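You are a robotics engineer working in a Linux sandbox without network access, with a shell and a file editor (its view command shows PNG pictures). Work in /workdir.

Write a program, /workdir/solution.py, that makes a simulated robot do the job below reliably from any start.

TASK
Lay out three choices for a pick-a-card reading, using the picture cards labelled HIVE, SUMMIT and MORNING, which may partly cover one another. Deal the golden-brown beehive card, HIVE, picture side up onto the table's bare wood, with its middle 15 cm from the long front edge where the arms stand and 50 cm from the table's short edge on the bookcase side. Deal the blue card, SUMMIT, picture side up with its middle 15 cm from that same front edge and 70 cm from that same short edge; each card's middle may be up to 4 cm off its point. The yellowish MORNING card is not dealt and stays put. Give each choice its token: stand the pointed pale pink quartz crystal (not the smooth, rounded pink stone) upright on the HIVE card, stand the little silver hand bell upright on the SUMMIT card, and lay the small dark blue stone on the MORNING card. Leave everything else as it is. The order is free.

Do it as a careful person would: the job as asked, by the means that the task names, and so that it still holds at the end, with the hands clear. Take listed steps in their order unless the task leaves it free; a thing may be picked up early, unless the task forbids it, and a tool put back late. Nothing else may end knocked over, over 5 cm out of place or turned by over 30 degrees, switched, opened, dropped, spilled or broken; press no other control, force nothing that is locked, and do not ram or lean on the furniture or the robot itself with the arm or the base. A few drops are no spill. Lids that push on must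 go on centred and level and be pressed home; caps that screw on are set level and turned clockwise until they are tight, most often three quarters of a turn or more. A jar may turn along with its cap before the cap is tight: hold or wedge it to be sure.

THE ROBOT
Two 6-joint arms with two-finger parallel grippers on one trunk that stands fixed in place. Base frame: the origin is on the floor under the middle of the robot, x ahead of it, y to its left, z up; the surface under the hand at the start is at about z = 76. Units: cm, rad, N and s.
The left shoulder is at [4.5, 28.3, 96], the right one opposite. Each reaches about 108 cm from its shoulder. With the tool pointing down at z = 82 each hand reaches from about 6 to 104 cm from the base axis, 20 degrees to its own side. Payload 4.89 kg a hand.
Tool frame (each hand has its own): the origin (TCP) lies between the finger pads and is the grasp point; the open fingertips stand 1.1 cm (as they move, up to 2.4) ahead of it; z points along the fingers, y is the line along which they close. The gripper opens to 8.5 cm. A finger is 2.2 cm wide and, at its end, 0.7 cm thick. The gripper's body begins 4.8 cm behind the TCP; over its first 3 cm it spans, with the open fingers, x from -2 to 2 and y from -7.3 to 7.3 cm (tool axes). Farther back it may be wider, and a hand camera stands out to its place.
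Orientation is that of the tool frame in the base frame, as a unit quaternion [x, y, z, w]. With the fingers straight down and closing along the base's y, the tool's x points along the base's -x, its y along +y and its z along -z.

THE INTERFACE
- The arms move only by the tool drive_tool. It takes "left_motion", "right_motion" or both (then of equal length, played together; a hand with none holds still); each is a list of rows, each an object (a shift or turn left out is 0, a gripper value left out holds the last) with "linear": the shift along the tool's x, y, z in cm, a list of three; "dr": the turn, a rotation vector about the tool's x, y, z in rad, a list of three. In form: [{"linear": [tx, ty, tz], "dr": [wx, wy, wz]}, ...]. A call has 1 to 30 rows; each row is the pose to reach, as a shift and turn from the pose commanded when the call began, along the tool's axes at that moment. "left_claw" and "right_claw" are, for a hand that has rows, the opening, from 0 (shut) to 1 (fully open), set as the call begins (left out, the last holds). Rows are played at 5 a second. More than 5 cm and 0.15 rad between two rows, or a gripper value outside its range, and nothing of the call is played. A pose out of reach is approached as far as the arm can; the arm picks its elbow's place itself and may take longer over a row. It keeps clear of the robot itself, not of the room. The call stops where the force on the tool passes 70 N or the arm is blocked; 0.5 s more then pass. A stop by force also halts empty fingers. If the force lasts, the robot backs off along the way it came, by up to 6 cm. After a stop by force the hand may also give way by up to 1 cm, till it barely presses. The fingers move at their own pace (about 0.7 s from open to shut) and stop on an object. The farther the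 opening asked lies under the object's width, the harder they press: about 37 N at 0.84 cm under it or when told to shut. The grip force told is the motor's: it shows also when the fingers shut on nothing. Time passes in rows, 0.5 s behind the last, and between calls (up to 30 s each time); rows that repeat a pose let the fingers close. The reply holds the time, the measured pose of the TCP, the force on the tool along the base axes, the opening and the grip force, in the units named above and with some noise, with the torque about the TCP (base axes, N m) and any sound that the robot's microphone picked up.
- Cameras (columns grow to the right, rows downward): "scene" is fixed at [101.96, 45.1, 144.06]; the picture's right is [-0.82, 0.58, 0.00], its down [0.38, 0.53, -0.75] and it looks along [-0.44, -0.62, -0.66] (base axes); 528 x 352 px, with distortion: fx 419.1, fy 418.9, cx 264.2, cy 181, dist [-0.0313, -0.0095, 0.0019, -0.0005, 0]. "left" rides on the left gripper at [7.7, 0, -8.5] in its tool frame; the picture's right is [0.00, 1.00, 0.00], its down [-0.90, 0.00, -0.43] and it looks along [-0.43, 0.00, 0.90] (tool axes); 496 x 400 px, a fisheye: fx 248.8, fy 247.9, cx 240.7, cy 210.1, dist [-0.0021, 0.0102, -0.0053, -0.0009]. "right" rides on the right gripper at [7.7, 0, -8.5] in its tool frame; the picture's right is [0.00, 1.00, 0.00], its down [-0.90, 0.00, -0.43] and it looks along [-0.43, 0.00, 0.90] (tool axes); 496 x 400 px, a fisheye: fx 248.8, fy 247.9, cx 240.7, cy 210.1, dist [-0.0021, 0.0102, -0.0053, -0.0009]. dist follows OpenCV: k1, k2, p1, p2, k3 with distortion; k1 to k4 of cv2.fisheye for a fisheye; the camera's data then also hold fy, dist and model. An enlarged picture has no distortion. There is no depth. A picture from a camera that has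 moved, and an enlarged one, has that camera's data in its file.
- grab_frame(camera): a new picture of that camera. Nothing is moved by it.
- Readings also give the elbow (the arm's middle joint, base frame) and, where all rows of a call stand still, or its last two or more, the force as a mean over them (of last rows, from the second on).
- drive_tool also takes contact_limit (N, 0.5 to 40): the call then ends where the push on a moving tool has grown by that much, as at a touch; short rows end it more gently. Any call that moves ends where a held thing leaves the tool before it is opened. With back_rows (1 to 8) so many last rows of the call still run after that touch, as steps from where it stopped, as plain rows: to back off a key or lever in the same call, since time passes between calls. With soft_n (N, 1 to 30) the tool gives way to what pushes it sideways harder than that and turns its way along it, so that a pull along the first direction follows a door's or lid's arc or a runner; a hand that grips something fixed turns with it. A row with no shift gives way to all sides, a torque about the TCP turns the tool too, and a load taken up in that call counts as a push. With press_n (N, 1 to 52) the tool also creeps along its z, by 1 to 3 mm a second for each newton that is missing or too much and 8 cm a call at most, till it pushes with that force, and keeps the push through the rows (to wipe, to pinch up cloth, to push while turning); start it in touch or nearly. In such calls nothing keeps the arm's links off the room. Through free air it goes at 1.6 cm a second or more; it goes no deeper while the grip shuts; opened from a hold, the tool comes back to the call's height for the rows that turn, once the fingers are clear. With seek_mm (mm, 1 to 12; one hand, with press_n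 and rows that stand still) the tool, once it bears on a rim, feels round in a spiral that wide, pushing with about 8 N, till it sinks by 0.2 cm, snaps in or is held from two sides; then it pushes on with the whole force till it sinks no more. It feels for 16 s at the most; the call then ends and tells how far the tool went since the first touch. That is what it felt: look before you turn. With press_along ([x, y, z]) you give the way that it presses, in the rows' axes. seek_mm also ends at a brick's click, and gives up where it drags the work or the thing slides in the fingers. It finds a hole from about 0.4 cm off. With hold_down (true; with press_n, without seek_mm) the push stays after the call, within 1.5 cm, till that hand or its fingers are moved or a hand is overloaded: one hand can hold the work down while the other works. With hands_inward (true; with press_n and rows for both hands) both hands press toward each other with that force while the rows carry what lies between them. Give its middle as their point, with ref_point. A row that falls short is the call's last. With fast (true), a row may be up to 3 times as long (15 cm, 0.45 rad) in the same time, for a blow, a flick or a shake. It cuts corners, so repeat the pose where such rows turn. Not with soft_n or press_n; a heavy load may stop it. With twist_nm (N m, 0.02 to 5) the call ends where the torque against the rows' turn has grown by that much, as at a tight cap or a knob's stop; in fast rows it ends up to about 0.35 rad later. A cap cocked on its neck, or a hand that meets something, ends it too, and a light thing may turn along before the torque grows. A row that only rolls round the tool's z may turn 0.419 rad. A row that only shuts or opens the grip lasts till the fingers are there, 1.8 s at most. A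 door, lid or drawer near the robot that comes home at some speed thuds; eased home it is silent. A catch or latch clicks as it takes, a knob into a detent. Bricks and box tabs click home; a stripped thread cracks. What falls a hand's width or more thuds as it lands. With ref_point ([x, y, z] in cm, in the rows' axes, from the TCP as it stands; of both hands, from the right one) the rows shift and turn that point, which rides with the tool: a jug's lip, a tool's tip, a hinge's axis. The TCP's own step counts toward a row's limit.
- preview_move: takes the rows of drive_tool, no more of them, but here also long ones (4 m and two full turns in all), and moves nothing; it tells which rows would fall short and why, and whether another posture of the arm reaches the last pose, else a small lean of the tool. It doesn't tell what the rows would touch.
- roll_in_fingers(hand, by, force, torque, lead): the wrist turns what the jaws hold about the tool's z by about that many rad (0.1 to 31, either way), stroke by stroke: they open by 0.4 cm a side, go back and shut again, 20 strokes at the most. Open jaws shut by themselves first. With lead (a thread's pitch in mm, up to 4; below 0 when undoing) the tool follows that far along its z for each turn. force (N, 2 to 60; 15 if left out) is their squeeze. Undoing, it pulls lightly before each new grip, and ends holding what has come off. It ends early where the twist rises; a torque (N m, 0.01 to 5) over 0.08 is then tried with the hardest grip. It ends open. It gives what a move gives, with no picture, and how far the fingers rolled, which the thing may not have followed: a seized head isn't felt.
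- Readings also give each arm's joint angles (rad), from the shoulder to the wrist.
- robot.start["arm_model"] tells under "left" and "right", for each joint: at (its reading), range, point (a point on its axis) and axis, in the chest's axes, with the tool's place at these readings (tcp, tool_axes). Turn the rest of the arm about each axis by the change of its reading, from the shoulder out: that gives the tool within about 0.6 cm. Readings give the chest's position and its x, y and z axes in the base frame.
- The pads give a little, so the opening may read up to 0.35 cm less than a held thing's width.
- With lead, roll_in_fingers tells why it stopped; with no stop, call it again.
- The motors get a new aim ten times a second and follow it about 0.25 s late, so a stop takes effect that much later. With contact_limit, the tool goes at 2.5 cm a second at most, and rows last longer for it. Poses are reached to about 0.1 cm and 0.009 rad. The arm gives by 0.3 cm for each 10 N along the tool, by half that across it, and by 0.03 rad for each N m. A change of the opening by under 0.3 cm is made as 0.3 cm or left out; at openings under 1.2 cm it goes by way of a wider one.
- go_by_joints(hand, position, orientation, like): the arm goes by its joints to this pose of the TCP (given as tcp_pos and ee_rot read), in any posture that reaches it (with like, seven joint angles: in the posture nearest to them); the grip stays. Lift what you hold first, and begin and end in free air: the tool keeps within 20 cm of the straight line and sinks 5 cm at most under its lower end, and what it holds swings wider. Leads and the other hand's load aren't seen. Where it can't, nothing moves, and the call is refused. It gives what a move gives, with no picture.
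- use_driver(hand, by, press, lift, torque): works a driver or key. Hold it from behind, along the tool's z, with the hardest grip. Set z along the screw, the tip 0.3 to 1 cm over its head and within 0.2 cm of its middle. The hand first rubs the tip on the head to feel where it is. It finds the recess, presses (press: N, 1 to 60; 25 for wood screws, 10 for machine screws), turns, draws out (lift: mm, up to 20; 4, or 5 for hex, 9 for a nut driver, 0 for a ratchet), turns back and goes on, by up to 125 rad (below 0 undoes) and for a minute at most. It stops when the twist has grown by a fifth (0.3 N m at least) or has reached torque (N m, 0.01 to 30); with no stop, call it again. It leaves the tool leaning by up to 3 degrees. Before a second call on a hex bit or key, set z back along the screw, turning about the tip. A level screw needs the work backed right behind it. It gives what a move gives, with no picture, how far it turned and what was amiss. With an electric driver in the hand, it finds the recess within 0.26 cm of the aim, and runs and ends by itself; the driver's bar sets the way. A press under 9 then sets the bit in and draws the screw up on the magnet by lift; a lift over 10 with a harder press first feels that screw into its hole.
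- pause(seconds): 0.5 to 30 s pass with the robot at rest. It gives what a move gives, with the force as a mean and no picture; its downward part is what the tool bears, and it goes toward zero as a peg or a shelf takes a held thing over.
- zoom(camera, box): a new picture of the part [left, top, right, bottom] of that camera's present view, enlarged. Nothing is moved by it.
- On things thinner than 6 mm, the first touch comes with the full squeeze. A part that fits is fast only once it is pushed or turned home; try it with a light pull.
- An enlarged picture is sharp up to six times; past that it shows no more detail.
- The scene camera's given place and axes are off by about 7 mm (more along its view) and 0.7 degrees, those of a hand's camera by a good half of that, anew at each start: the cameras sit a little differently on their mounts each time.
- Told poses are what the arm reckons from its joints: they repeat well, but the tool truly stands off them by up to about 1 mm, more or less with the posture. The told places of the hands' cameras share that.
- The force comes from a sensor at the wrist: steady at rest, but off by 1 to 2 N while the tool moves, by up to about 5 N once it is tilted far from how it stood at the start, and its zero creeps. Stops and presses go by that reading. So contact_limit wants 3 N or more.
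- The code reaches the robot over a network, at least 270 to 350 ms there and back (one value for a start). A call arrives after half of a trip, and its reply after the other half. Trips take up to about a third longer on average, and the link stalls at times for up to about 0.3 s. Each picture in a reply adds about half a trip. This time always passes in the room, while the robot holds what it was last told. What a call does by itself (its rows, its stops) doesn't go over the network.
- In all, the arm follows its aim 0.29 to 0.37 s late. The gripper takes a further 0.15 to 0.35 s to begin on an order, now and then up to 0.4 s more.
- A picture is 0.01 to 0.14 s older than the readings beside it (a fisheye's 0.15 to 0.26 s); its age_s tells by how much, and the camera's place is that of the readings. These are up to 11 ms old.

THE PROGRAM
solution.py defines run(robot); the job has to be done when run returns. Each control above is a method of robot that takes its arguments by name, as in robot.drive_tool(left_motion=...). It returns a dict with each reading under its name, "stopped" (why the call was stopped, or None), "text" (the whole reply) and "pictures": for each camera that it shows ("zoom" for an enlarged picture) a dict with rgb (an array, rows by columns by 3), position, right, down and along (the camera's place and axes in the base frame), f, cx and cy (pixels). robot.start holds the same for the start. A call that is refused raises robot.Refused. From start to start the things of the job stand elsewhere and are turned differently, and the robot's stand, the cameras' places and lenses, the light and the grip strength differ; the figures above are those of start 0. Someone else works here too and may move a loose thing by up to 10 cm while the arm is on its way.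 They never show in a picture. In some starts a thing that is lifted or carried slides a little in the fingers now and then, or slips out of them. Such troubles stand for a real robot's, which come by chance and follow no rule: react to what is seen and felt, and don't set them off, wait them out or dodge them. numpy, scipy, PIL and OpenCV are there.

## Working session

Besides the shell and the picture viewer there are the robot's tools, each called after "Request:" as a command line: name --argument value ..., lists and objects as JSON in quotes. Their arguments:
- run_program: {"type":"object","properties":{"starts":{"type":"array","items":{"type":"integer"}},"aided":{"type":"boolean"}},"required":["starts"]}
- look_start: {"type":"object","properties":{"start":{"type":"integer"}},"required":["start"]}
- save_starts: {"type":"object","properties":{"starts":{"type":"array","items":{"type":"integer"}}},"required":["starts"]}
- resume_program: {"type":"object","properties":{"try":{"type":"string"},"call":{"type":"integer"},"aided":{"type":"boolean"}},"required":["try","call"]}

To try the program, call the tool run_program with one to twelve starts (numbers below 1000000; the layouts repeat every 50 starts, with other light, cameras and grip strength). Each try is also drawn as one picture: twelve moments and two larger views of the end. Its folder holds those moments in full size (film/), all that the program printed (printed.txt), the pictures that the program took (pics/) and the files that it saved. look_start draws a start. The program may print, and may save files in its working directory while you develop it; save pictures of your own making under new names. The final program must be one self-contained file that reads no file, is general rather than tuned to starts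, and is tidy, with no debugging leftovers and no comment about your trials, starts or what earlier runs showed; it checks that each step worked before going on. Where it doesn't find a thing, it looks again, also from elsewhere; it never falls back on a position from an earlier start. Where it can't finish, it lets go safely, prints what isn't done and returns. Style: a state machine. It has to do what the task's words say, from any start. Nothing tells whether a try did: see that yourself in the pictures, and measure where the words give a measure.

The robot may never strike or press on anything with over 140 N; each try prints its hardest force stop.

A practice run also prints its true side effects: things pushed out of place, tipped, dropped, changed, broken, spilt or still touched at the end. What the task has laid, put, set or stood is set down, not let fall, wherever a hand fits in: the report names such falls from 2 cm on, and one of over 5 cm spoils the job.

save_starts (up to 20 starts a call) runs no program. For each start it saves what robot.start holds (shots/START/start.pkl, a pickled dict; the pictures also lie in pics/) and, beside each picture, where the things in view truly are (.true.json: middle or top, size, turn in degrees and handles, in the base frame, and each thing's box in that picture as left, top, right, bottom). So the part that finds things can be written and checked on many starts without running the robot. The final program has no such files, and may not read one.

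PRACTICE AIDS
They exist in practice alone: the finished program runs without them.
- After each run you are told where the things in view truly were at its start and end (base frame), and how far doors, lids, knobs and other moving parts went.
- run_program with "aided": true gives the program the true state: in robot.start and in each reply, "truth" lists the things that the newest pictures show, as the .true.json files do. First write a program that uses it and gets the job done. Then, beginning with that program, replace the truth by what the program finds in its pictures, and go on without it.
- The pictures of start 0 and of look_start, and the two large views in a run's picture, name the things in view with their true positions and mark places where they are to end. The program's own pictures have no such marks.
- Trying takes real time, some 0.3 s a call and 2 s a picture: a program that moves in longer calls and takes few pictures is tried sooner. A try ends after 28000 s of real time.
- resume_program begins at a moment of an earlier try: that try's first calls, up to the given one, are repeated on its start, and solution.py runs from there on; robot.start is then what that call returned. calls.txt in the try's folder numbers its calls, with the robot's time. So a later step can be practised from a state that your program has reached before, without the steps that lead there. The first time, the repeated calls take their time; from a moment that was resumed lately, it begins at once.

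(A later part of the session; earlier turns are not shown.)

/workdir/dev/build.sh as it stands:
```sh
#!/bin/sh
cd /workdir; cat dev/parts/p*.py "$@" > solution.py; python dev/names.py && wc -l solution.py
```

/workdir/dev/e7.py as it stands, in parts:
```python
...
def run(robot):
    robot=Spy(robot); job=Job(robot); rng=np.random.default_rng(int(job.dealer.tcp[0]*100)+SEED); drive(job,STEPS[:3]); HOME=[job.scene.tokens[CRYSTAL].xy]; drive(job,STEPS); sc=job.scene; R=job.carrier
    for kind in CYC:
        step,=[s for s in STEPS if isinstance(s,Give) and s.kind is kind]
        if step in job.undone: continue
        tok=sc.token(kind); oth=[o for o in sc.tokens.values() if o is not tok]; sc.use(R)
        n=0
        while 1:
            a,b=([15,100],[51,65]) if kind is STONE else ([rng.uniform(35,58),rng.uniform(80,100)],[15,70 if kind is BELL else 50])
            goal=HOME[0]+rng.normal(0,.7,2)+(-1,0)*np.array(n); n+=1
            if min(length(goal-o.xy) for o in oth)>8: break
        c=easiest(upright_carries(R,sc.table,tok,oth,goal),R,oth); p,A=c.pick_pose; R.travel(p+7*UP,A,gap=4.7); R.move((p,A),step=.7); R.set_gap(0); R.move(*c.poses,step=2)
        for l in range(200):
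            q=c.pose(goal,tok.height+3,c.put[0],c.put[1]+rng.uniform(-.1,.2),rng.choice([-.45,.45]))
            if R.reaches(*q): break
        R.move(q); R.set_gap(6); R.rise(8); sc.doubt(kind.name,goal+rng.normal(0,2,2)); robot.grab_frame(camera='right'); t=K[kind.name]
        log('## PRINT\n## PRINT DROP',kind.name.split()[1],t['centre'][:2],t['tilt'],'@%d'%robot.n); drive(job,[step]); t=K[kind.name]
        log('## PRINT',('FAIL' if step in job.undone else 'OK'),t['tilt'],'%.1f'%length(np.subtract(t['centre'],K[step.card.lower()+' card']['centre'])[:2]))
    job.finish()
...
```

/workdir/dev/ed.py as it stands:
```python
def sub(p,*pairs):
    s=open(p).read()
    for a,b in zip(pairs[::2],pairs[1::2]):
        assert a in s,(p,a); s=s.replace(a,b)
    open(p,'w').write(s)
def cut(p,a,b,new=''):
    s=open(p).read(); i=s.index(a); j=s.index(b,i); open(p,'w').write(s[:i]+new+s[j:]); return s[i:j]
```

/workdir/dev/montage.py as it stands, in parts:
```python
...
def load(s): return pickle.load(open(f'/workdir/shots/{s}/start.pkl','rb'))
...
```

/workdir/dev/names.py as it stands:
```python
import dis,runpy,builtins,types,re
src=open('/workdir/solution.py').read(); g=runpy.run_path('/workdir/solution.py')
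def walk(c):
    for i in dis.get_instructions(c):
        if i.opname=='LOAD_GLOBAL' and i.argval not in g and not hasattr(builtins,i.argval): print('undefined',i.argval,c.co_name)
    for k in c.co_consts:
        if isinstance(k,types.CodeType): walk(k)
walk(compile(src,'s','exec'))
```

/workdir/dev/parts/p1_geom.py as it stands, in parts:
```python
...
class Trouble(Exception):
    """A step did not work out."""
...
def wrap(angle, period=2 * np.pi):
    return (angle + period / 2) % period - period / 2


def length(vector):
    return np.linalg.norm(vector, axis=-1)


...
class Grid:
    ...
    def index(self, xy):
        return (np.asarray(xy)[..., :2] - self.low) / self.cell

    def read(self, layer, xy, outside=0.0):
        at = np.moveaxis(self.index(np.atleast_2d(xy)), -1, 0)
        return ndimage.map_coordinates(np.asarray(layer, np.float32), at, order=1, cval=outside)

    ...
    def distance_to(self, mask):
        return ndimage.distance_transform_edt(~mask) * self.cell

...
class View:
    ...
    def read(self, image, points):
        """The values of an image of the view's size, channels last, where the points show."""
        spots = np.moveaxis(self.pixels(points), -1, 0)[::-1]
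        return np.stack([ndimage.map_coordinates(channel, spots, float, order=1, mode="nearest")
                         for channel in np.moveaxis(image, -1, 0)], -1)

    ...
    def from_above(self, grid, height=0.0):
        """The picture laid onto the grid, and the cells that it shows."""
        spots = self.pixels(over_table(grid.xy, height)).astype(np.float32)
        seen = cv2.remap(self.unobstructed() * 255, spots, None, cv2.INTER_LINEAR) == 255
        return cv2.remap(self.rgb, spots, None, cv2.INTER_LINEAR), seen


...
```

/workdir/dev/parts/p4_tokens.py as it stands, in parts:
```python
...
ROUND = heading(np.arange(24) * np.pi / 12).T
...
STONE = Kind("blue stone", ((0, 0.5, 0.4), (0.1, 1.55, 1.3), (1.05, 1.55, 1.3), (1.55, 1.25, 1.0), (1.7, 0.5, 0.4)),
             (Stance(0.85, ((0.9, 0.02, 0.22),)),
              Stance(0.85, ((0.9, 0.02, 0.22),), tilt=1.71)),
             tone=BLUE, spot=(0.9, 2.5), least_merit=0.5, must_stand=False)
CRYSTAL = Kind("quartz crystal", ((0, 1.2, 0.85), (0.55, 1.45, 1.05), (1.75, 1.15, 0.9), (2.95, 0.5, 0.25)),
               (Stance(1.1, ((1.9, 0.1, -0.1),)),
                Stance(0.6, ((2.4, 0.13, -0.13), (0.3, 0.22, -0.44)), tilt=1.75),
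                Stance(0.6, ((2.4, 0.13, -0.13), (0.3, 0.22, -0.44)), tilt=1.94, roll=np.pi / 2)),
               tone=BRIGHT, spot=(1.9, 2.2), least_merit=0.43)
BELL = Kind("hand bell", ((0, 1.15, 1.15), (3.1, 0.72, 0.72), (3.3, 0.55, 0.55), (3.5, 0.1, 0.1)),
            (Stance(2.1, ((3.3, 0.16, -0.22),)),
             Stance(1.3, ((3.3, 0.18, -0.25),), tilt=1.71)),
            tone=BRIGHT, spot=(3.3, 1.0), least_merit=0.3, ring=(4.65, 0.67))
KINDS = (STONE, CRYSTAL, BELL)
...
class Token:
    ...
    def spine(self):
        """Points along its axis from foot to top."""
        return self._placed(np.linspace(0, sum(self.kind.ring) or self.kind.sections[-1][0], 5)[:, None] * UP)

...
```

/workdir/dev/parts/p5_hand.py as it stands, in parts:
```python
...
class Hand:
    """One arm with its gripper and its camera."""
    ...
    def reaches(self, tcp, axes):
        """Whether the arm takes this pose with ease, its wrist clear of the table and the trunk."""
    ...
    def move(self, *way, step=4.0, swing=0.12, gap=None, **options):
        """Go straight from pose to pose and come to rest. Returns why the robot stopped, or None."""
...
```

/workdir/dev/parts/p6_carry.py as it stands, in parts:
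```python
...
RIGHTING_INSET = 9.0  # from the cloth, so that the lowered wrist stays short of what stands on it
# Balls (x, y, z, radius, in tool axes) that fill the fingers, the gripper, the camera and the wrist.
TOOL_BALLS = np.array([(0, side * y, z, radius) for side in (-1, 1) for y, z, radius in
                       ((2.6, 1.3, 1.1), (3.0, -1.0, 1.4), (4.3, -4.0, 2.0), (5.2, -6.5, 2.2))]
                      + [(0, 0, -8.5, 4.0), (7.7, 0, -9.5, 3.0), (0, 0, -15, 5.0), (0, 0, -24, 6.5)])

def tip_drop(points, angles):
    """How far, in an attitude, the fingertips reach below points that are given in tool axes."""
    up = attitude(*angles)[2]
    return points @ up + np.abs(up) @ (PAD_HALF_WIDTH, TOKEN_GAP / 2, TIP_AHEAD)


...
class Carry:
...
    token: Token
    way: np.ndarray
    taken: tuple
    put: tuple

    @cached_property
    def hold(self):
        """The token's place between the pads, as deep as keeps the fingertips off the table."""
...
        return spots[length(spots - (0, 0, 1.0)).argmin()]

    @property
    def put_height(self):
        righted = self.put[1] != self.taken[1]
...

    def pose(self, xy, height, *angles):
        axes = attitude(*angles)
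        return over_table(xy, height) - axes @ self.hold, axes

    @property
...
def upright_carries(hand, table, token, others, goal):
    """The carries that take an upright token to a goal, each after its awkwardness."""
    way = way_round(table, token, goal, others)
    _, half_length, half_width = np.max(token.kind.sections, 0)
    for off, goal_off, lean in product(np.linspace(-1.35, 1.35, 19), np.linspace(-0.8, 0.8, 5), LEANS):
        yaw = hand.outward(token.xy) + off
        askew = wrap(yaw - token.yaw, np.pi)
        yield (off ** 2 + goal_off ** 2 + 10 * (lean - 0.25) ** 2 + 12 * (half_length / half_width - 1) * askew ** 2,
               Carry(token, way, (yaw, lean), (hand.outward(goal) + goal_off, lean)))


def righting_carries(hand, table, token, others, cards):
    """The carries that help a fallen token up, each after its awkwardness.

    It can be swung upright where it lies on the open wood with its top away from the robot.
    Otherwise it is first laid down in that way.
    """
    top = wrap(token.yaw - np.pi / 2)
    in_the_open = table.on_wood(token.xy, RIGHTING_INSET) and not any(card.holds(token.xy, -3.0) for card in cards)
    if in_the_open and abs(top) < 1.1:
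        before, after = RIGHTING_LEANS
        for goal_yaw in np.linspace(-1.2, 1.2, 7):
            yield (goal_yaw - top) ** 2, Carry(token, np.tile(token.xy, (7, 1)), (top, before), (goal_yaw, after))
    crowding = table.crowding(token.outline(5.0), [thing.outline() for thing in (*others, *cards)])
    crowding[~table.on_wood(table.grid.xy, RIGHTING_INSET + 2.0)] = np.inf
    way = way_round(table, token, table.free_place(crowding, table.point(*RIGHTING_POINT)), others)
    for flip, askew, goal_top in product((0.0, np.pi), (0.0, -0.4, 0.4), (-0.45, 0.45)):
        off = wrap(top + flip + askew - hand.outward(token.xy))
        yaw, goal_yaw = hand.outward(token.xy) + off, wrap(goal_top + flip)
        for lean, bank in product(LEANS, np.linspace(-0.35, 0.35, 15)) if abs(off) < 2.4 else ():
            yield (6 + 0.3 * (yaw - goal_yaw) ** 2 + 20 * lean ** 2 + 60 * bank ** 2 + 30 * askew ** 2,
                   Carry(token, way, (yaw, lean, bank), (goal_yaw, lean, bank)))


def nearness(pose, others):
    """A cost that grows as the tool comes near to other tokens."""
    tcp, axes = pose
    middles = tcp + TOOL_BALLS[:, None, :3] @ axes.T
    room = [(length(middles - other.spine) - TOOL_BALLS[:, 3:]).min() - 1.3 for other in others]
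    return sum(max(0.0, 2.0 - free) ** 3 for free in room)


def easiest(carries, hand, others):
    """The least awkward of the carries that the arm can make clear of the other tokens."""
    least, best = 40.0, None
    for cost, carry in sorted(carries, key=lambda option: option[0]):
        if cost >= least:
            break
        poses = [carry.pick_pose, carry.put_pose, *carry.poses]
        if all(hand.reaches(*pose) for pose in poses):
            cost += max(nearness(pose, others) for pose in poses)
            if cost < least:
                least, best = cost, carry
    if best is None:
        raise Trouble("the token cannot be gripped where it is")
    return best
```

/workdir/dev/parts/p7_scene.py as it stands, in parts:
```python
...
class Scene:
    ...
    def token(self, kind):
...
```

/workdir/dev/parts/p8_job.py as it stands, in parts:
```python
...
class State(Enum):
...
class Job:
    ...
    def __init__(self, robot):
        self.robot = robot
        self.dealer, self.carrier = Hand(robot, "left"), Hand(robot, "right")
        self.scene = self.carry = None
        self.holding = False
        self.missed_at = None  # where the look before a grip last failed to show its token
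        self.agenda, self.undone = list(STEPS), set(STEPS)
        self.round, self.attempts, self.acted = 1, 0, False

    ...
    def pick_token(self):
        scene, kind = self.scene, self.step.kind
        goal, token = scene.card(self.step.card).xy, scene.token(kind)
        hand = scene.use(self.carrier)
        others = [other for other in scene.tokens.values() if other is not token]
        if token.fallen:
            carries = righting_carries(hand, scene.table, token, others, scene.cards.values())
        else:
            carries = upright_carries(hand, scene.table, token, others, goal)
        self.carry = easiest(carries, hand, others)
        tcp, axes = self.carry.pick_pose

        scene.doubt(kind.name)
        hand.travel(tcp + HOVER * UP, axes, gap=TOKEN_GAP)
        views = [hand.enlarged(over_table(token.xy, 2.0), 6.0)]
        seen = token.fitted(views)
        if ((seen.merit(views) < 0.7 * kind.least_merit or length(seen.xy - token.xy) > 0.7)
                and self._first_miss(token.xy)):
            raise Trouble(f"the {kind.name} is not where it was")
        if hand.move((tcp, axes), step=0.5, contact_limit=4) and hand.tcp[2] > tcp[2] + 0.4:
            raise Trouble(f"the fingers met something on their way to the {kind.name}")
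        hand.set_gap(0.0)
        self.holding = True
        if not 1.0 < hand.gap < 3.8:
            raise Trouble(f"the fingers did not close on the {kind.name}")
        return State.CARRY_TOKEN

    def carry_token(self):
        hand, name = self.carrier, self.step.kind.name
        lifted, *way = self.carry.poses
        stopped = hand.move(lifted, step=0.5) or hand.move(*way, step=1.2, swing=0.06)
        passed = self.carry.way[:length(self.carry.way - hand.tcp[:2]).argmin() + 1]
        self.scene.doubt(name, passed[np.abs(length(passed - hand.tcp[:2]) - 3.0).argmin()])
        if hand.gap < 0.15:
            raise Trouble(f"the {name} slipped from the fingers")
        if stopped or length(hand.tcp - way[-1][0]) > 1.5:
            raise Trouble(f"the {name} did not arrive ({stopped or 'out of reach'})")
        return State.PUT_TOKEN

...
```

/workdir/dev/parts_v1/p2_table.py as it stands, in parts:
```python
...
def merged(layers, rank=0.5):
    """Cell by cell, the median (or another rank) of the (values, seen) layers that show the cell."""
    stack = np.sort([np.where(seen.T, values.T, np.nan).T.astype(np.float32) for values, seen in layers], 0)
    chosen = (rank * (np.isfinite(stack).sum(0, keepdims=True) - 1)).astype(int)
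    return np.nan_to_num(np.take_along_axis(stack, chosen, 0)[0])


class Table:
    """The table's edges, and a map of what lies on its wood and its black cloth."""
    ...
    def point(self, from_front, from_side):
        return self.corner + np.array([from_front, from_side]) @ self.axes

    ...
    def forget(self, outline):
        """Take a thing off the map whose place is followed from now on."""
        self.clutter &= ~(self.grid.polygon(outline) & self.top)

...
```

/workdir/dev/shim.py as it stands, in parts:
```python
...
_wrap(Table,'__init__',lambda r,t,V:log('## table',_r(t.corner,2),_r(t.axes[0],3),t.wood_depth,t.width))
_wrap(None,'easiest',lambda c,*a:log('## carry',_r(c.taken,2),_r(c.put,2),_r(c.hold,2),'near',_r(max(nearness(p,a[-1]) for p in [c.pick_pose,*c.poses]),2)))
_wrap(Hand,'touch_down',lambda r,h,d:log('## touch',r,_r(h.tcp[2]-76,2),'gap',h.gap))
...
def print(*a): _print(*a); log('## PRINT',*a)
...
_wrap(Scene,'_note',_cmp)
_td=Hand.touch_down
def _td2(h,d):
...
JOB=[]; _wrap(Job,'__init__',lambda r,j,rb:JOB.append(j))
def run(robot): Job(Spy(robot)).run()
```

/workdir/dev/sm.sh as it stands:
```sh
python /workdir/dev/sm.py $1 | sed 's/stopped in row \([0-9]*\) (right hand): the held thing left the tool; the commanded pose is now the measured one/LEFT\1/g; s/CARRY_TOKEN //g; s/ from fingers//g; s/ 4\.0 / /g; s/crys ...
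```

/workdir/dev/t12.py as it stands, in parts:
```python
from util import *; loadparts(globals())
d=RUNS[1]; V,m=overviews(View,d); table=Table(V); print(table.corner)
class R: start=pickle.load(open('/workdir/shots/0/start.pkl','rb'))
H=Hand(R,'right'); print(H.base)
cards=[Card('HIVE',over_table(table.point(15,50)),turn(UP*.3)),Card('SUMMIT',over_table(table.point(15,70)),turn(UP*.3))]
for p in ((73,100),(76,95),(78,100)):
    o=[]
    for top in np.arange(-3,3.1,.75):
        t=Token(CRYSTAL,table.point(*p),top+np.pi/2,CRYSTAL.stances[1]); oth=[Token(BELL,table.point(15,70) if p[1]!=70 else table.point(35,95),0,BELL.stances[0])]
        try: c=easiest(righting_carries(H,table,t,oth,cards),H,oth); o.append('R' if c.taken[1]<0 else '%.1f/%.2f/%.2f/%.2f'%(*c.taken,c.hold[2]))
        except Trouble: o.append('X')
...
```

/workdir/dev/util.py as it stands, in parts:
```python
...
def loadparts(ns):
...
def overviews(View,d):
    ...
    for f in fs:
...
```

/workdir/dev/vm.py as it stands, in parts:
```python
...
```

```bash
cd /workdir; dev/sm.sh 019 330; grep -h hoverlow runs/019*/log.txt | awk '{printf "%s ",$4}'; python dev/vm.py dev/out/a.png 4 260 runs/019_start4/*low.pkl runs/019_start11/*low.pkl
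```

```text
start11 err 0 stone0.78 crystal0.71 bell0.51 card0.84 hHI0.62 hlo0.16 hSU0.87 hst0.95 hbe0.51 hcr0.82 :: [107.3,-65.3] L 0.11|[93.0,-55.5] up 0.12|t2.67|t3.58|g2.51|t3.23|t2.6|t2.65|g1.86|t3.85|g1.94|  199 r 562.1 [53.0,18.96,81.8] gap 0.0 17.5 LEFT25|!CARRY_TOKEN: crystal slipped|g1.98|t2.94|!The reading is laid out.
start12 err 0 stone0.85 crystal0.75 bell0.52 card0.86 hHI0.64 hlo0.24 hSU0.86 hst0.96 hbe0.62 hcr0.95 :: t2.75|t3.67|g2.52|t2.9|t2.67|t2.75|g1.8|t3.96|g2.04|t2.93|!The reading is laid out.
start4 err 0 stone0.77 crystal0.72 bell0.59 card0.83 hHI0.71 hlo0.15 hSU0.86 hst0.87 hbe0.44 hcr0.89 :: [87.8,-51.6] up 0.12|t2.8|t3.28|g2.59|t3.03|t2.72|t2.72|g1.89|t3.87|g1.92|t2.94|!The reading is laid out.
start5 err 0 stone0.85 crystal0.69 bell0.49 card0.86 hHI0.7 hlo0.11 hSU0.93 hst0.91 hbe0.44 hcr0.95 :: [58.7,-65.4] L 0.08|t2.74|t3.64|g2.49|t2.7|t2.71|t2.73|g1.8|t3.94|g2.0|t2.87|!The reading is laid out.
start6 err 0 stone0.83 crystal0.73 bell0.55 card0.84 hHI0.76 hlo0.16 hSU0.87 hst0.87 hbe0.48 hcr-0.05 :: t2.73|t3.61|g2.54|t3.02|t2.68|t2.69|g1.83|t3.86|!PICK_TOKEN: crystal is not where it was|[87.5,-15.7] up 0.17|[91.4,-28.5] up 11.0 0.78|g1.87|t2.96|!The reading is laid out.
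start8 err 0 stone0.81 crystal0.71 bell0.54 card0.8 hHI0.73 hlo0.18 hSU0.86 hst0.94 hbe0.49 hcr0.92 :: [93.1,-56.2] L 0.08|t2.65|t3.57|g2.68|t2.9|t2.62|t2.68|g1.85|  174 r 477.8 [59.9,-9.72,82.83] gap 0.33 37.3 LEFT16|!CARRY_TOKEN: hand bell did not arrive (stopped in row 16 (right hand): held thing left tool; commanded pose is 
0.16 0.21 0.64 0.29 0.24 0.29 0.63 0.24 0.15 0.29 0.59 0.29 0.11 0.21 0.61 0.38 0.16 0.25 0.63 0.44 0.18 0.29 0.64 0.39 
```

View /workdir/dev/out/a.png

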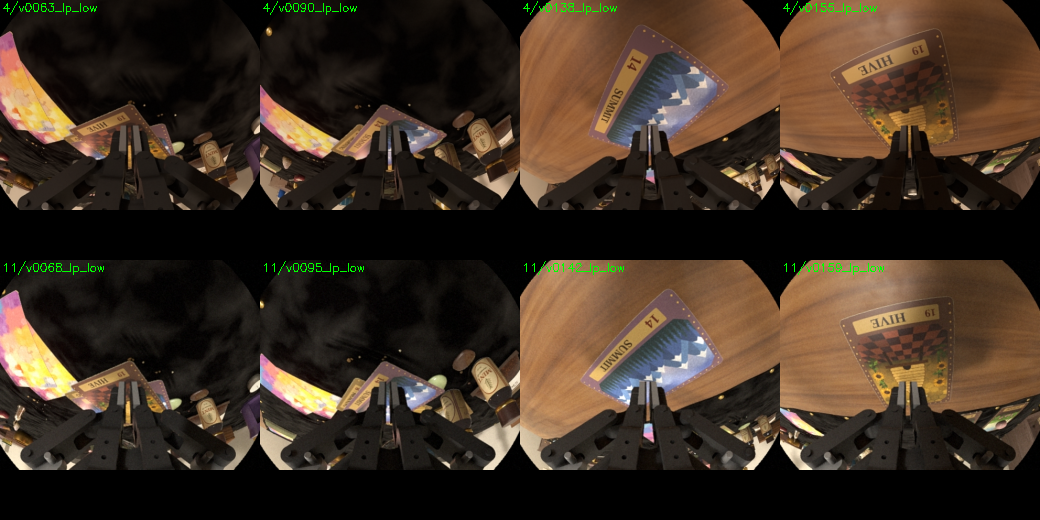

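```bash
cd /workdir && python - <<'EOF'
import glob,pickle,numpy as np
for d in sorted(glob.glob('runs/01[68]_*')):
    first={};mx={}
    for f in sorted(glob.glob(d+'/v*.pkl'))[::2]:
        for n,t in pickle.load(open(f,'rb'))['truth'].items():
            if 'centre' not in t: continue
            first.setdefault(n,t); mx[n]=np.linalg.norm(np.subtract(t['centre'],first[n]['centre']))
    print(d[5:],len(mx),{n:round(float(v),1) for n,v in mx.items() if v>.25 and n not in('hive card','summit card','blue stone','hand bell','quartz crystal','bottle cap')})
EOF
grep -h 'PRINT' runs/014*/log.txt | grep -E 'not where|did not close' | sort | uniq -c | cut -c1-120
```

```text
016_start10 51 {'bell clapper': 33.0}
016_start2 55 {'bell clapper': 27.9}
016_start7 57 {'bell clapper': 24.4}
018_start13 59 {'patterned cup': 0.5}
018_start52 54 {}
     15 ## PRINT PICK_TOKEN: the fingers did not close on the quartz crystal
```

View /workdir/runs/019_start11/film.png

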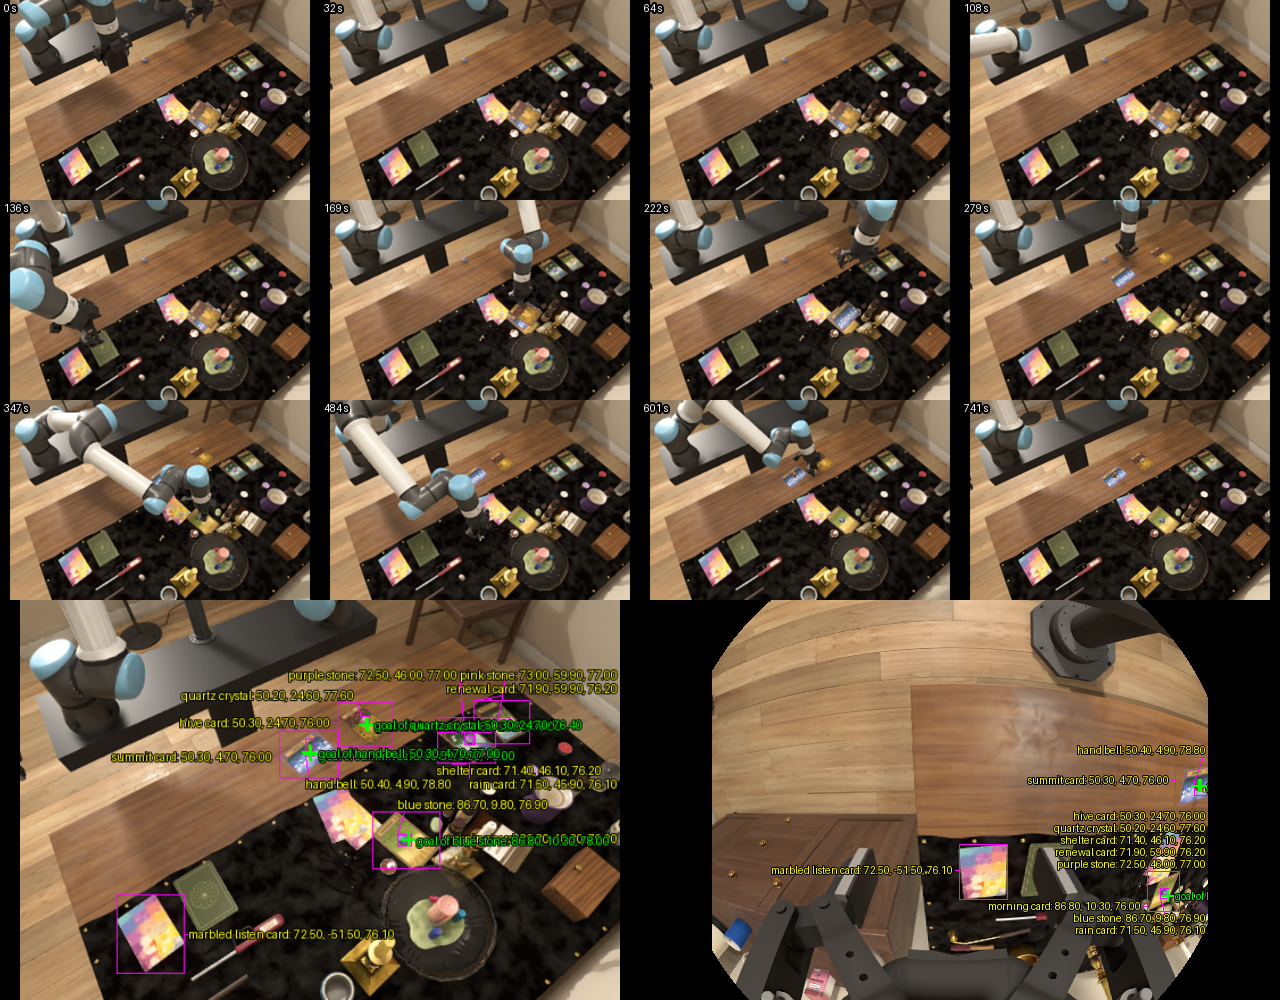

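```bash
cd /workdir/dev && cat > t16.py <<'EOF'
from util import *; loadparts(globals())
import json
d='/workdir/runs/017_start57'; V,m=overviews(View,'/workdir/runs/016_start7'); table=Table(V)
T=pickle.load(open(sorted(glob.glob(d+'/v*.pkl'))[-1],'rb'))['truth']
O={n:t for n,t in T.items() if 'centre' in t and 'size' in t and t['size'][2]>.9 and -50<t['centre'][1]<16 and t['centre'][0]<115 and n not in('quartz crystal','hand bell','blue stone','bell clapper','lighter trigger')}
if __name__=='__main__':
    for n,t in O.items(): print(n,t['centre'],t['size'],t['yaw'],end=' | ')
    im=merged([v.from_above(table.grid) for v in V]).astype(np.uint8); c=im.copy(); c[table.clutter]=(0,255,0)
    im=(0.75*im+0.25*c).astype(np.uint8)[180:460,180:520][::-1,::-1,::-1]; cv2.imwrite('out/a.png',cv2.resize(im,None,fx=2,fy=2))
EOF
python t16.py | sed 's/, /,/g'
```

```text
yellow taper candle [104.8,-19.4,96.1] [2.1,2.0,13.0] -90.0 | candle lighter [85.6,-41.3,76.9] [22.5,4.3,1.8] -90.0 | white taper candle [98.7,11.6,93.8] [2.1,2.0,8.5] -90.0 | orange tealight [89.9,-2.9,76.6] [3.9,3.9,1.2] -90.0 | pillar candle [105.2,-1.9,83.2] [4.1,4.0,10.0] -90.0 | wax lump [102.5,0.5,79.0] [3.3,1.5,1.7] -138.0 | rosemary oil bottle [92.2,15.0,80.0] [3.4,3.4,8.0] -56.0 | patterned cup [105.4,-28.5,79.5] [6.7,6.5,7.0] -90.0 | singing bowl [104.0,-43.0,78.4] [9.4,9.2,4.8] -90.0 | brass candlestick [104.8,-19.4,83.9] [9.1,9.1,15.8] -83.0 | blue candle stub [107.8,-5.2,80.7] [1.9,1.9,5.0] -90.0 | 
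```

View /workdir/dev/out/a.png

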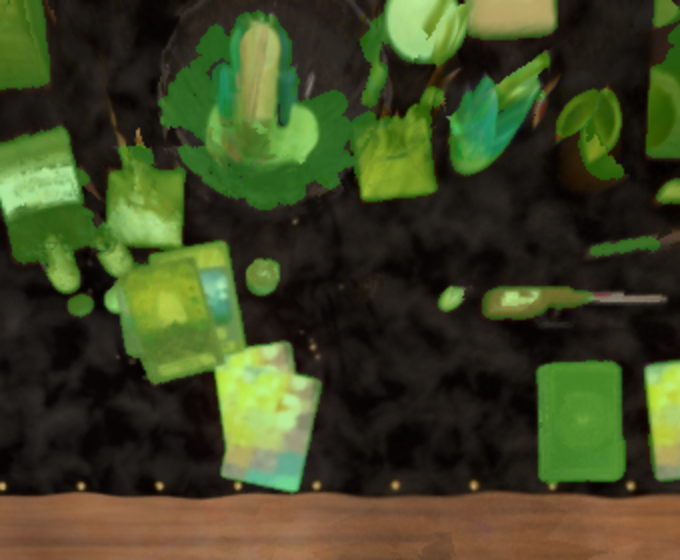

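```bash
cd /workdir/dev && python - <<'EOF'
from ed import *
C='parts/p6_carry.py'
s=open(C).read(); i=s.index('def nearness')
s=s[:i]+'''def tool_balls(pose):
    tcp, axes = pose
    return tcp + TOOL_BALLS[:, :3] @ axes.T, TOOL_BALLS[:, 3]


def nearness(pose, others):
    """A cost that grows as the tool comes near to other tokens."""
    middles, radii = tool_balls(pose)
    room = [(length(middles - other.spine[:, None]) - radii).min() - 1.3 for other in others]
    return sum(max(0.0, 2.0 - free) ** 3 for free in room)


def easiest(carries, hand, table, others, failed):
    """The least awkward of the carries that the arm can make clear of the other tokens.

    A grip counts as more awkward where the tool stands over other things, or as it stood in a failed grip.
    """
    room = table.grid.distance_to(table.clutter & table.top).astype(np.float32)
    least, best = 50.0, None
    for cost, carry in sorted(carries, key=lambda option: option[0]):
        if cost >= least:
            break
        middles, radii = tool_balls(carry.pick_pose)
        cost += WEIGHT * np.clip(radii + 1.0 - table.grid.read(room, middles), 0.0, 2.0).sum()
        cost += 8 * sum(length(middles - tool_balls(pose)[0]).mean() < 3.0 for pose in failed)
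        if cost < least and all(hand.reaches(*pose) for pose in (carry.pick_pose, carry.put_pose, *carry.poses)):
            cost += max(nearness(pose, others) for pose in (carry.pick_pose, carry.put_pose, *carry.poses))
            if cost < least:
                least, best = cost, carry
    if best is None:
        raise Trouble("the token cannot be gripped where it is")
    return best

'''
open(C,'w').write(s)
sub(C,'''    @property
    def poses(self):''','''    @cached_property
    def poses(self):''')
EOF
cat > t17.py <<'EOF'
from t16 import *
import t16,time
from multiprocessing import Pool
class R: start=pickle.load(open('/workdir/shots/0/start.pkl','rb'))
H=Hand(R,'right'); B0=H.base.copy(); table.forget((87.3,-26.3)+3*ROUND)
CY=np.array([(105.4,-28.5,3.35,7),(104,-43,4.7,4.8),(104.8,-19.4,5,3),(104.8,-19.4,3.2,26),(106,-3,11.5,4.5),(89.9,-2.9,2,1.2)]+[(85.6,y,2,1.8) for y in(-32,-35,-38,-41)])
rng=np.random.default_rng(0); cases=[]
while len(cases)<80:
    xy=rng.uniform((85,-42),(101,-8)); free=(length(CY[:,:2]-xy)-CY[:,2])
    if free.min()>3.5 and free[:5].min()<7.5: cases.append((xy,rng.uniform(0,3.14),rng.choice([-5,0,5],2)))
def one(a):
    (xy,yaw,off),w=a; t16.WEIGHT=w; H.base=B0-np.append(off,0); t=Token(CRYSTAL,xy,yaw,CRYSTAL.stances[0]); t0=time.time()
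    try: c=easiest(upright_carries(H,table,t,[],table.point(15,50)),H,table,[],[])
    except Trouble: return 9,0,0
    M,r=tool_balls(c.pick_pose); dh=np.maximum(length(M[:,None,:2]-CY[:,:2])-CY[:,2],0); dv=np.maximum(M[:,None,2]-76-CY[:,3],0)
    return (np.hypot(dh,dv)-r[:,None]).min(),abs(wrap(c.taken[0]-yaw,np.pi)),time.time()-t0
for w in (0,1,2):
    r=np.array(Pool(2).map(one,[(c,w) for c in cases])); print(w,'fail',(r[:,0]==9).sum(),'hit',(r[:,0]<0).sum(),(r[:,0]<-.5).sum(),'near',(r[:,0]<.5).sum(),'askew',np.percentile(r[:,1],[50,90,100]).round(2),'t',r[:,2].max().round(1))
EOF
python t17.py
```

```text
0 fail 0 hit 8 4 near 14 askew [0.14 0.35 0.69] t 0.1
1 fail 0 hit 6 2 near 11 askew [0.29 0.61 1.03] t 0.1
2 fail 0 hit 4 1 near 9 askew [0.3  0.69 1.26] t 0.2
```

```bash
cd /workdir/dev && sed -i 's/cost += WEIGHT \* np.clip(radii + 1.0 - table.grid.read(room, middles), 0.0, 2.0).sum()/cost += WEIGHT[0] * np.clip(radii + WEIGHT[1] - table.grid.read(room, middles), 0.0, WEIGHT[2])[:WEIGHT[3]].sum()/' parts/p6_carry.py && python - <<'EOF'
from ed import *
sub('t17.py','for w in (0,1,2)','for w in ((2,1,2,12),(2,1,3,8),(1.5,2,4,8),(1,3,4,8),(3,1,2,8))',',time.time()-t0\n',',(np.hypot(dh,dv)-r[:,None]).min(0).argmin()\n',"'t',r[:,2].max().round(1)","r[r[:,0]<0,2]")
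EOF
python t17.py
```

```text
(2, 1, 2, 12) fail 0 hit 4 1 near 9 askew [0.3  0.69 1.26] [0. 0. 0. 4.]
(2, 1, 3, 8) fail 0 hit 4 1 near 7 askew [0.2  0.68 0.95] [4. 1. 4. 4.]
(1.5, 2, 4, 8) fail 0 hit 2 0 near 6 askew [0.28 0.77 1.21] [1. 4.]
(1, 3, 4, 8) fail 0 hit 2 0 near 6 askew [0.43 0.9  1.21] [1. 4.]
(3, 1, 2, 8) fail 0 hit 4 1 near 7 askew [0.2  0.69 1.1 ] [4. 1. 4. 4.]
```

```bash
cd /workdir/dev && python - <<'EOF'
from ed import *
C='parts/p6_carry.py'
cut(C,'# Balls (x','def tip_drop','''# Balls (x, y, z, radius, in tool axes) that fill the fingers, and also the gripper, the camera and the wrist.
FINGER_BALLS = np.array([(0, side * y, z, radius) for side in (-1, 1) for y, z, radius in
                         ((2.6, 1.3, 1.1), (3.0, -1.0, 1.4), (4.3, -4.0, 2.0), (5.2, -6.5, 2.2))])
TOOL_BALLS = np.vstack([FINGER_BALLS, (0, 0, -8.5, 4.0), (7.7, 0, -9.5, 3.0), (0, 0, -15, 5.0), (0, 0, -24, 6.5)])


''')
s=open(C).read(); i=s.index('def tool_balls')
s=s[:i]+'''def middles(balls, pose):
    tcp, axes = pose
    return tcp + balls[:, :3] @ axes.T


def nearness(pose, others):
    """A cost that grows as the tool comes near to other tokens."""
    balls = middles(TOOL_BALLS, pose)
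    room = [(length(balls - other.spine[:, None]) - TOOL_BALLS[:, 3]).min() - 1.3 for other in others]
    return sum(max(0.0, 2.0 - free) ** 3 if free > -1.0 else np.inf for free in room)


def easiest(carries, hand, table, others, failed_grips):
    """The least awkward of the carries that the arm can make clear of the other tokens.

    A grip is more awkward where the fingers come near to other things, and where it has failed before.
    """
    room = table.grid.distance_to(table.clutter & table.top).astype(np.float32)
    least, best = np.inf, None
    for cost, carry in sorted(carries, key=lambda option: option[0]):
        if cost >= least:
            break
        fingers = middles(FINGER_BALLS, carry.pick_pose)
        cost += 1.5 * np.clip(FINGER_BALLS[:, 3] + 2.0 - table.grid.read(room, fingers), 0.0, 4.0).sum()
        cost += 8 * sum(length(fingers - middles(FINGER_BALLS, pose)).mean() < 2.0 for pose in failed_grips)
        if cost < least and hand.reaches(*carry.pick_pose):
            poses = (carry.pick_pose, carry.put_pose, *carry.poses)
            cost += max(nearness(pose, others) if hand.reaches(*pose) else np.inf for pose in poses)
            if cost < least:
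                least, best = cost, carry
    if best is None:
        raise Trouble("the token cannot be gripped where it is")
    return best

'''
open(C,'w').write(s)
J='parts/p8_job.py'
sub(J,'easiest(carries, hand, others)','easiest(carries, hand, scene.table, others, self.failed_grips)',
'''        self.agenda, self.undone =''','''        self.failed_grips = []
        self.agenda, self.undone =''',
'''        if hand.move((tcp, axes), step=0.5, contact_limit=4)''','''        self.failed_grips.append((tcp, axes))  # until it is felt to hold
        if hand.move((tcp, axes), step=0.5, contact_limit=4)''',
'''        return State.CARRY_TOKEN
''','''        self.failed_grips.pop()
        return State.CARRY_TOKEN
''',
'''        if hand.gap < 0.15:
            raise Trouble(f"the {name} slipped from the fingers")''','''        if hand.gap < 0.5:
            raise Trouble(f"the {name} slipped")''',
'# where the look before a grip last failed to show its token','# where the look from just above a thing last failed to show it')
sub('t17.py','for w in ((2,1,2,12),(2,1,3,8),(1.5,2,4,8),(1,3,4,8),(3,1,2,8))','for w in (1,)')
sub('t12.py','cards),H,oth)','cards),H,table,oth,[])','((73,100),(76,95),(78,100))','((12,95),(36,74),(15,50))')
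sub('e7.py','goal),R,oth)','goal),R,sc.table,oth,[])')
sub('shim.py','nearness(p,a[-1])','nearness(p,a[-2])'); cut('shim.py','_td=Hand','def run(robot)')
EOF
python t17.py; time python t12.py
```

```text
[30.25 69.75]
[  5.98 -41.97  96.  ]
(12, 95) [ 42. -25.] 0.1/0.00/0.00/1.80 0.9/0.00/0.00/1.80 -1.5/0.00/0.00/1.80 R R R 1.5/0.00/0.00/1.80 -0.9/0.00/0.00/1.80 -0.1/0.00/0.00/1.80
(36, 74) [ 42. -25.] 0.1/0.15/0.15/2.04 0.9/0.00/0.00/1.80 1.6/0.00/0.00/1.80 2.4/0.15/-0.05/1.84 0.0/0.15/0.15/2.04 0.8/0.00/0.00/1.80 1.5/0.00/0.00/1.80 2.3/0.00/0.00/1.80 -0.1/0.00/0.15/1.92
(15, 50) [ 42. -25.] 0.1/0.00/0.00/1.80 0.9/0.00/0.00/1.80 1.6/0.00/0.00/1.80 -0.8/0.00/0.00/1.80 0.0/0.00/0.00/1.80 0.8/0.00/0.00/1.80 1.5/0.00/0.00/1.80 2.2/0.00/0.00/1.80 3.0/0.00/0.00/1.80multiprocessing.pool.RemoteTraceback: 
"""
Traceback (most recent call last):
  File "/workdir/dev/t17.py", line 15, in one
    M,r=tool_balls(c.pick_pose); dh=np.maximum(length(M[:,None,:2]-CY[:,:2])-CY[:,2],0); dv=np.maximum(M[:,None,2]-76-CY[:,3],0)
        ^^^^^^^^^^
NameError: name 'tool_balls' is not defined
"""

The above exception was the direct cause of the following exception:

Traceback (most recent call last):
  File "/workdir/dev/t17.py", line 18, in <module>
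    r=np.array(Pool(2).map(one,[(c,w) for c in cases])); print(w,'fail',(r[:,0]==9).sum(),'hit',(r[:,0]<0).sum(),(r[:,0]<-.5).sum(),'near',(r[:,0]<.5).sum(),'askew',np.percentile(r[:,1],[50,90,100]).round(2),r[r[:,0]<0,2])
               ~~~~~~~~~~~^^^^^^^^^^^^^^^^^^^^^^^^^^^^
NameError: name 'tool_balls' is not defined

real	0m5.656s
user	0m5.629s
sys	0m0.255s
```

```bash
cd /workdir/dev && python - <<'EOF'
from ed import *
sub('parts/p6_carry.py','20 * lean ** 2 + 60 * bank ** 2 + 30 * askew ** 2','60 * lean ** 2 + 200 * bank ** 2 + 100 * askew ** 2','10 * (lean - 0.25) ** 2','30 * (lean - 0.25) ** 2')
sub('t17.py','M,r=tool_balls(c.pick_pose)','M,r=middles(TOOL_BALLS,c.pick_pose),TOOL_BALLS[:,3]')
sub('t12.py','((12,95),(36,74),(15,50))','((36,74),(73,100))')
EOF
python t17.py; python t12.py; cat > t18.py <<'EOF'
# plan all three carries for the 30 shown layouts from truth
from t16 import *
import json
table.forget((87.3,-26.3)+2.4*ROUND); table.forget((88.1,-15.4)+2.4*ROUND); table.forget((41.6,-22.6)+2.4*ROUND)
o=[]
for s in range(30):
    T={}
    for f in glob.glob(f'/workdir/shots/{s}/pics/*.true.json'):
        d=json.load(open(f)); d=d if isinstance(d,list) else d.get('things',d.get('truth'))
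        for t in d: T[t['name']]=t
    class R: start=pickle.load(open(f'/workdir/shots/{s}/start.pkl','rb'))
    off=np.round((np.array(T['hive card']['centre'][:2])-(84.6,8.1))/5)*5; H=Hand(R,'right'); H.base=H.base-np.append(off,0)
    tk={k:Token(k,T[k.name]['centre'][:2]-off,np.radians(T[k.name]['yaw']),k.stances[0]) for k in KINDS}; r=[]
    for k,g in ((STONE,np.array([87,5.1])),(BELL,np.array([50.5,0])),(CRYSTAL,np.array([50.5,20]))):
        oth=[t for t in tk.values() if t.kind is not k]; c=easiest(upright_carries(H,table,tk[k],oth,g),H,table,oth,[]); tk[k]=Token(k,g,0,k.stances[0])
        r+=[c.taken[1],abs(wrap(c.taken[0]-c.token.yaw,np.pi))*(k is not BELL),max(nearness(p,oth) for p in [c.pick_pose,*c.poses])]
    o.append(r)
print(np.min(o,0).round(2),np.max(o,0).round(2))
EOF
python t18.py
```

```text
1 fail 0 hit 3 0 near 7 askew [0.29 0.8  1.21] [1. 4. 4.]
[30.25 69.75]
[  5.98 -41.97  96.  ]
(36, 74) [ 42. -25.] 0.1/0.00/0.00/1.80 0.9/0.00/0.00/1.80 1.6/0.00/0.00/1.80 -0.8/0.00/0.00/1.80 0.0/0.00/0.05/1.80 0.8/0.00/0.00/1.80 1.5/0.00/0.00/1.80 2.3/0.00/0.00/1.80 -0.1/0.00/0.05/1.80
(73, 100) [ 42. -25.] 0.1/0.45/0.00/1.88 0.9/0.30/-0.15/2.12 -1.5/0.00/0.30/2.28 -0.8/0.30/0.15/2.12 -0.0/0.30/0.10/2.04 0.7/0.30/-0.15/2.12 1.5/0.30/-0.25/2.32 -0.9/0.30/0.20/2.20 -0.1/0.30/0.10/2.04
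[0.   0.   0.   0.   0.   0.   0.   0.01 0.  ] [0.45 0.49 0.   0.3  0.   1.89 0.45 1.35 0.  ]
```

```bash
cd /workdir/dev && python - <<'EOF'
from ed import *
sub('parts/p6_carry.py','12 * (half_length / half_width - 1) * askew ** 2','40 * (half_length / half_width - 1) * askew ** 4')
EOF
python t17.py; python t18.py; ./build.sh; cd ..; python -m pyflakes solution.py 2>&1 | head; awk 'length>120' solution.py | wc -l; python - <<'EOF'
import ast,re
s=open('/workdir/solution.py').read(); t=ast.parse(s); names=set()
for n in ast.walk(t):
    if isinstance(n,(ast.FunctionDef,ast.ClassDef)): names.add(n.name)
    if isinstance(n,ast.Name) and isinstance(n.ctx,ast.Store): names.add(n.id)
    if isinstance(n,ast.Attribute) and isinstance(n.ctx,ast.Store): names.add(n.attr)
    if isinstance(n,ast.alias): names.add(n.asname or n.name)
print([n for n in names if len(re.findall(r'\b'+n+r'\b',s))<2])
L=s.split('\n')
for i,l in enumerate(L):
    if l.startswith('# -----'):
        k=0
        while not L[i-1-k]: k+=1
        print(k,l[66:],end=';')
EOF
sed -n '/^TOKEN_GAP/,/^def middles/p' solution.py
```

```text
1 fail 0 hit 3 1 near 7 askew [0.29 0.62 0.84] [1. 4. 4.]
[0.   0.03 0.   0.   0.   0.   0.   0.06 0.  ] [0.45 0.47 0.   0.3  0.   1.89 0.6  0.74 0.56]
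1279 solution.py
python3.13: No module named pyflakes
0
['recover', 'pick_token', 'slide_card', 'check', 'carry_token', 'finish', 'KINDS', 'put_token', 'survey']
2  geometry;2  cameras;3  the table;2  the cards;2  the tokens;1  the hands;2  planning a carry;1  keeping track of the things;2  the job;TOKEN_GAP = 4.7
TIP_CLEARANCE = 0.25
CARRY_LIFT = 3.0
LEANS = (0.0, 0.15, 0.3, 0.45, 0.6)
RIGHTING_LEANS = (-1.1, 0.6)  # swinging from one to the other sets a lying token upright
RIGHTING_POINT = (12, 95)  # from the front edge and the bookcase side: open wood before the right arm
RIGHTING_INSET = 9.0  # from the cloth, so that the lowered wrist stays short of what stands on it
# Balls (x, y, z, radius, in tool axes) that fill the fingers, and also the gripper, the camera and the wrist.
FINGER_BALLS = np.array([(0, side * y, z, radius) for side in (-1, 1) for y, z, radius in
                         ((2.6, 1.3, 1.1), (3.0, -1.0, 1.4), (4.3, -4.0, 2.0), (5.2, -6.5, 2.2))])
TOOL_BALLS = np.vstack([FINGER_BALLS, (0, 0, -8.5, 4.0), (7.7, 0, -9.5, 3.0), (0, 0, -15, 5.0), (0, 0, -24, 6.5)])


def tip_drop(points, angles):
    """How far, in an attitude, the fingertips reach below points that are given in tool axes."""
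    up = attitude(*angles)[2]
    return points @ up + np.abs(up) @ (PAD_HALF_WIDTH, TOKEN_GAP / 2, TIP_AHEAD)


@dataclass
class Carry:
    """How a token is taken, carried along a way and put down; attitudes are given by their angles."""
    token: Token
    way: np.ndarray
    taken: tuple
    put: tuple

    @cached_property
    def hold(self):
        """The token's place between the pads, as deep as keeps the fingertips off the table."""
        spots = lattice(np.linspace(-0.4, 0.4, 9), [0], np.arange(1.8, 3.2, 0.04)).reshape(-1, 3)
        spots = spots[tip_drop(spots, self.taken) < self.token.height - TIP_CLEARANCE]
        return spots[length(spots - (0, 0, 1.0)).argmin()]

    @property
    def put_height(self):
        righted = self.put[1] != self.taken[1]
        return max(self.token.stance.grip_at if righted else self.token.height, tip_drop(self.hold, self.put))

    def pose(self, xy, height, *angles):
        axes = attitude(*angles)
        return over_table(xy, height) - axes @ self.hold, axes

    @property
    def pick_pose(self):
        return self.pose(self.way[0], self.token.height, *self.taken)

    @property
    def put_pose(self):
        return self.pose(self.way[-1], self.put_height, *self.put)

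    @cached_property
    def poses(self):
        """The lifted poses from the one place to the other."""
        changes = np.linspace((self.token.height, *self.taken), (self.put_height, *self.put), len(self.way))
        return [self.pose(xy, height + CARRY_LIFT, *angles) for xy, (height, *angles) in zip(self.way, changes)]


def way_round(table, token, goal, others):
    """Points along a way from a token to a goal that keeps clear of the other things."""
    crowding = table.crowding(token.outline(1.0), [other.outline(4.5) for other in others])
    bend, _ = table.route(crowding, token.xy, goal)
    return np.vstack([np.linspace(token.xy, bend, 6, endpoint=False), np.linspace(bend, goal, 7)])


def upright_carries(hand, table, token, others, goal):
    """The carries that take an upright token to a goal, each after its awkwardness."""
    way = way_round(table, token, goal, others)
    _, half_length, half_width = np.max(token.kind.sections, 0)
    for off, goal_off, lean in product(np.linspace(-1.35, 1.35, 19), np.linspace(-0.8, 0.8, 5), LEANS):
        yaw = hand.outward(token.xy) + off
        askew = wrap(yaw - token.yaw, np.pi)
        yield (off ** 2 + goal_off ** 2 + 30 * (lean - 0.25) ** 2 + 40 * (half_length / half_width - 1) * askew ** 4,
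               Carry(token, way, (yaw, lean), (hand.outward(goal) + goal_off, lean)))


def righting_carries(hand, table, token, others, cards):
    """The carries that help a fallen token up, each after its awkwardness.

    It can be swung upright where it lies on the open wood with its top away from the robot.
    Otherwise it is first laid down in that way.
    """
    top = wrap(token.yaw - np.pi / 2)
    in_the_open = table.on_wood(token.xy, RIGHTING_INSET) and not any(card.holds(token.xy, -3.0) for card in cards)
    if in_the_open and abs(top) < 1.1:
        before, after = RIGHTING_LEANS
        for goal_yaw in np.linspace(-1.2, 1.2, 7):
            yield (goal_yaw - top) ** 2, Carry(token, np.tile(token.xy, (7, 1)), (top, before), (goal_yaw, after))
    crowding = table.crowding(token.outline(5.0), [thing.outline() for thing in (*others, *cards)])
    crowding[~table.on_wood(table.grid.xy, RIGHTING_INSET + 2.0)] = np.inf
    way = way_round(table, token, table.free_place(crowding, table.point(*RIGHTING_POINT)), others)
    for flip, askew, goal_top in product((0.0, np.pi), (0.0, -0.4, 0.4), (-0.45, 0.45)):
        off = wrap(top + flip + askew - hand.outward(token.xy))
        yaw, goal_yaw = hand.outward(token.xy) + off, wrap(goal_top + flip)
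        for lean, bank in product(LEANS, np.linspace(-0.35, 0.35, 15)) if abs(off) < 2.4 else ():
            yield (6 + 0.3 * (yaw - goal_yaw) ** 2 + 60 * lean ** 2 + 200 * bank ** 2 + 100 * askew ** 2,
                   Carry(token, way, (yaw, lean, bank), (goal_yaw, lean, bank)))


def middles(balls, pose):
```

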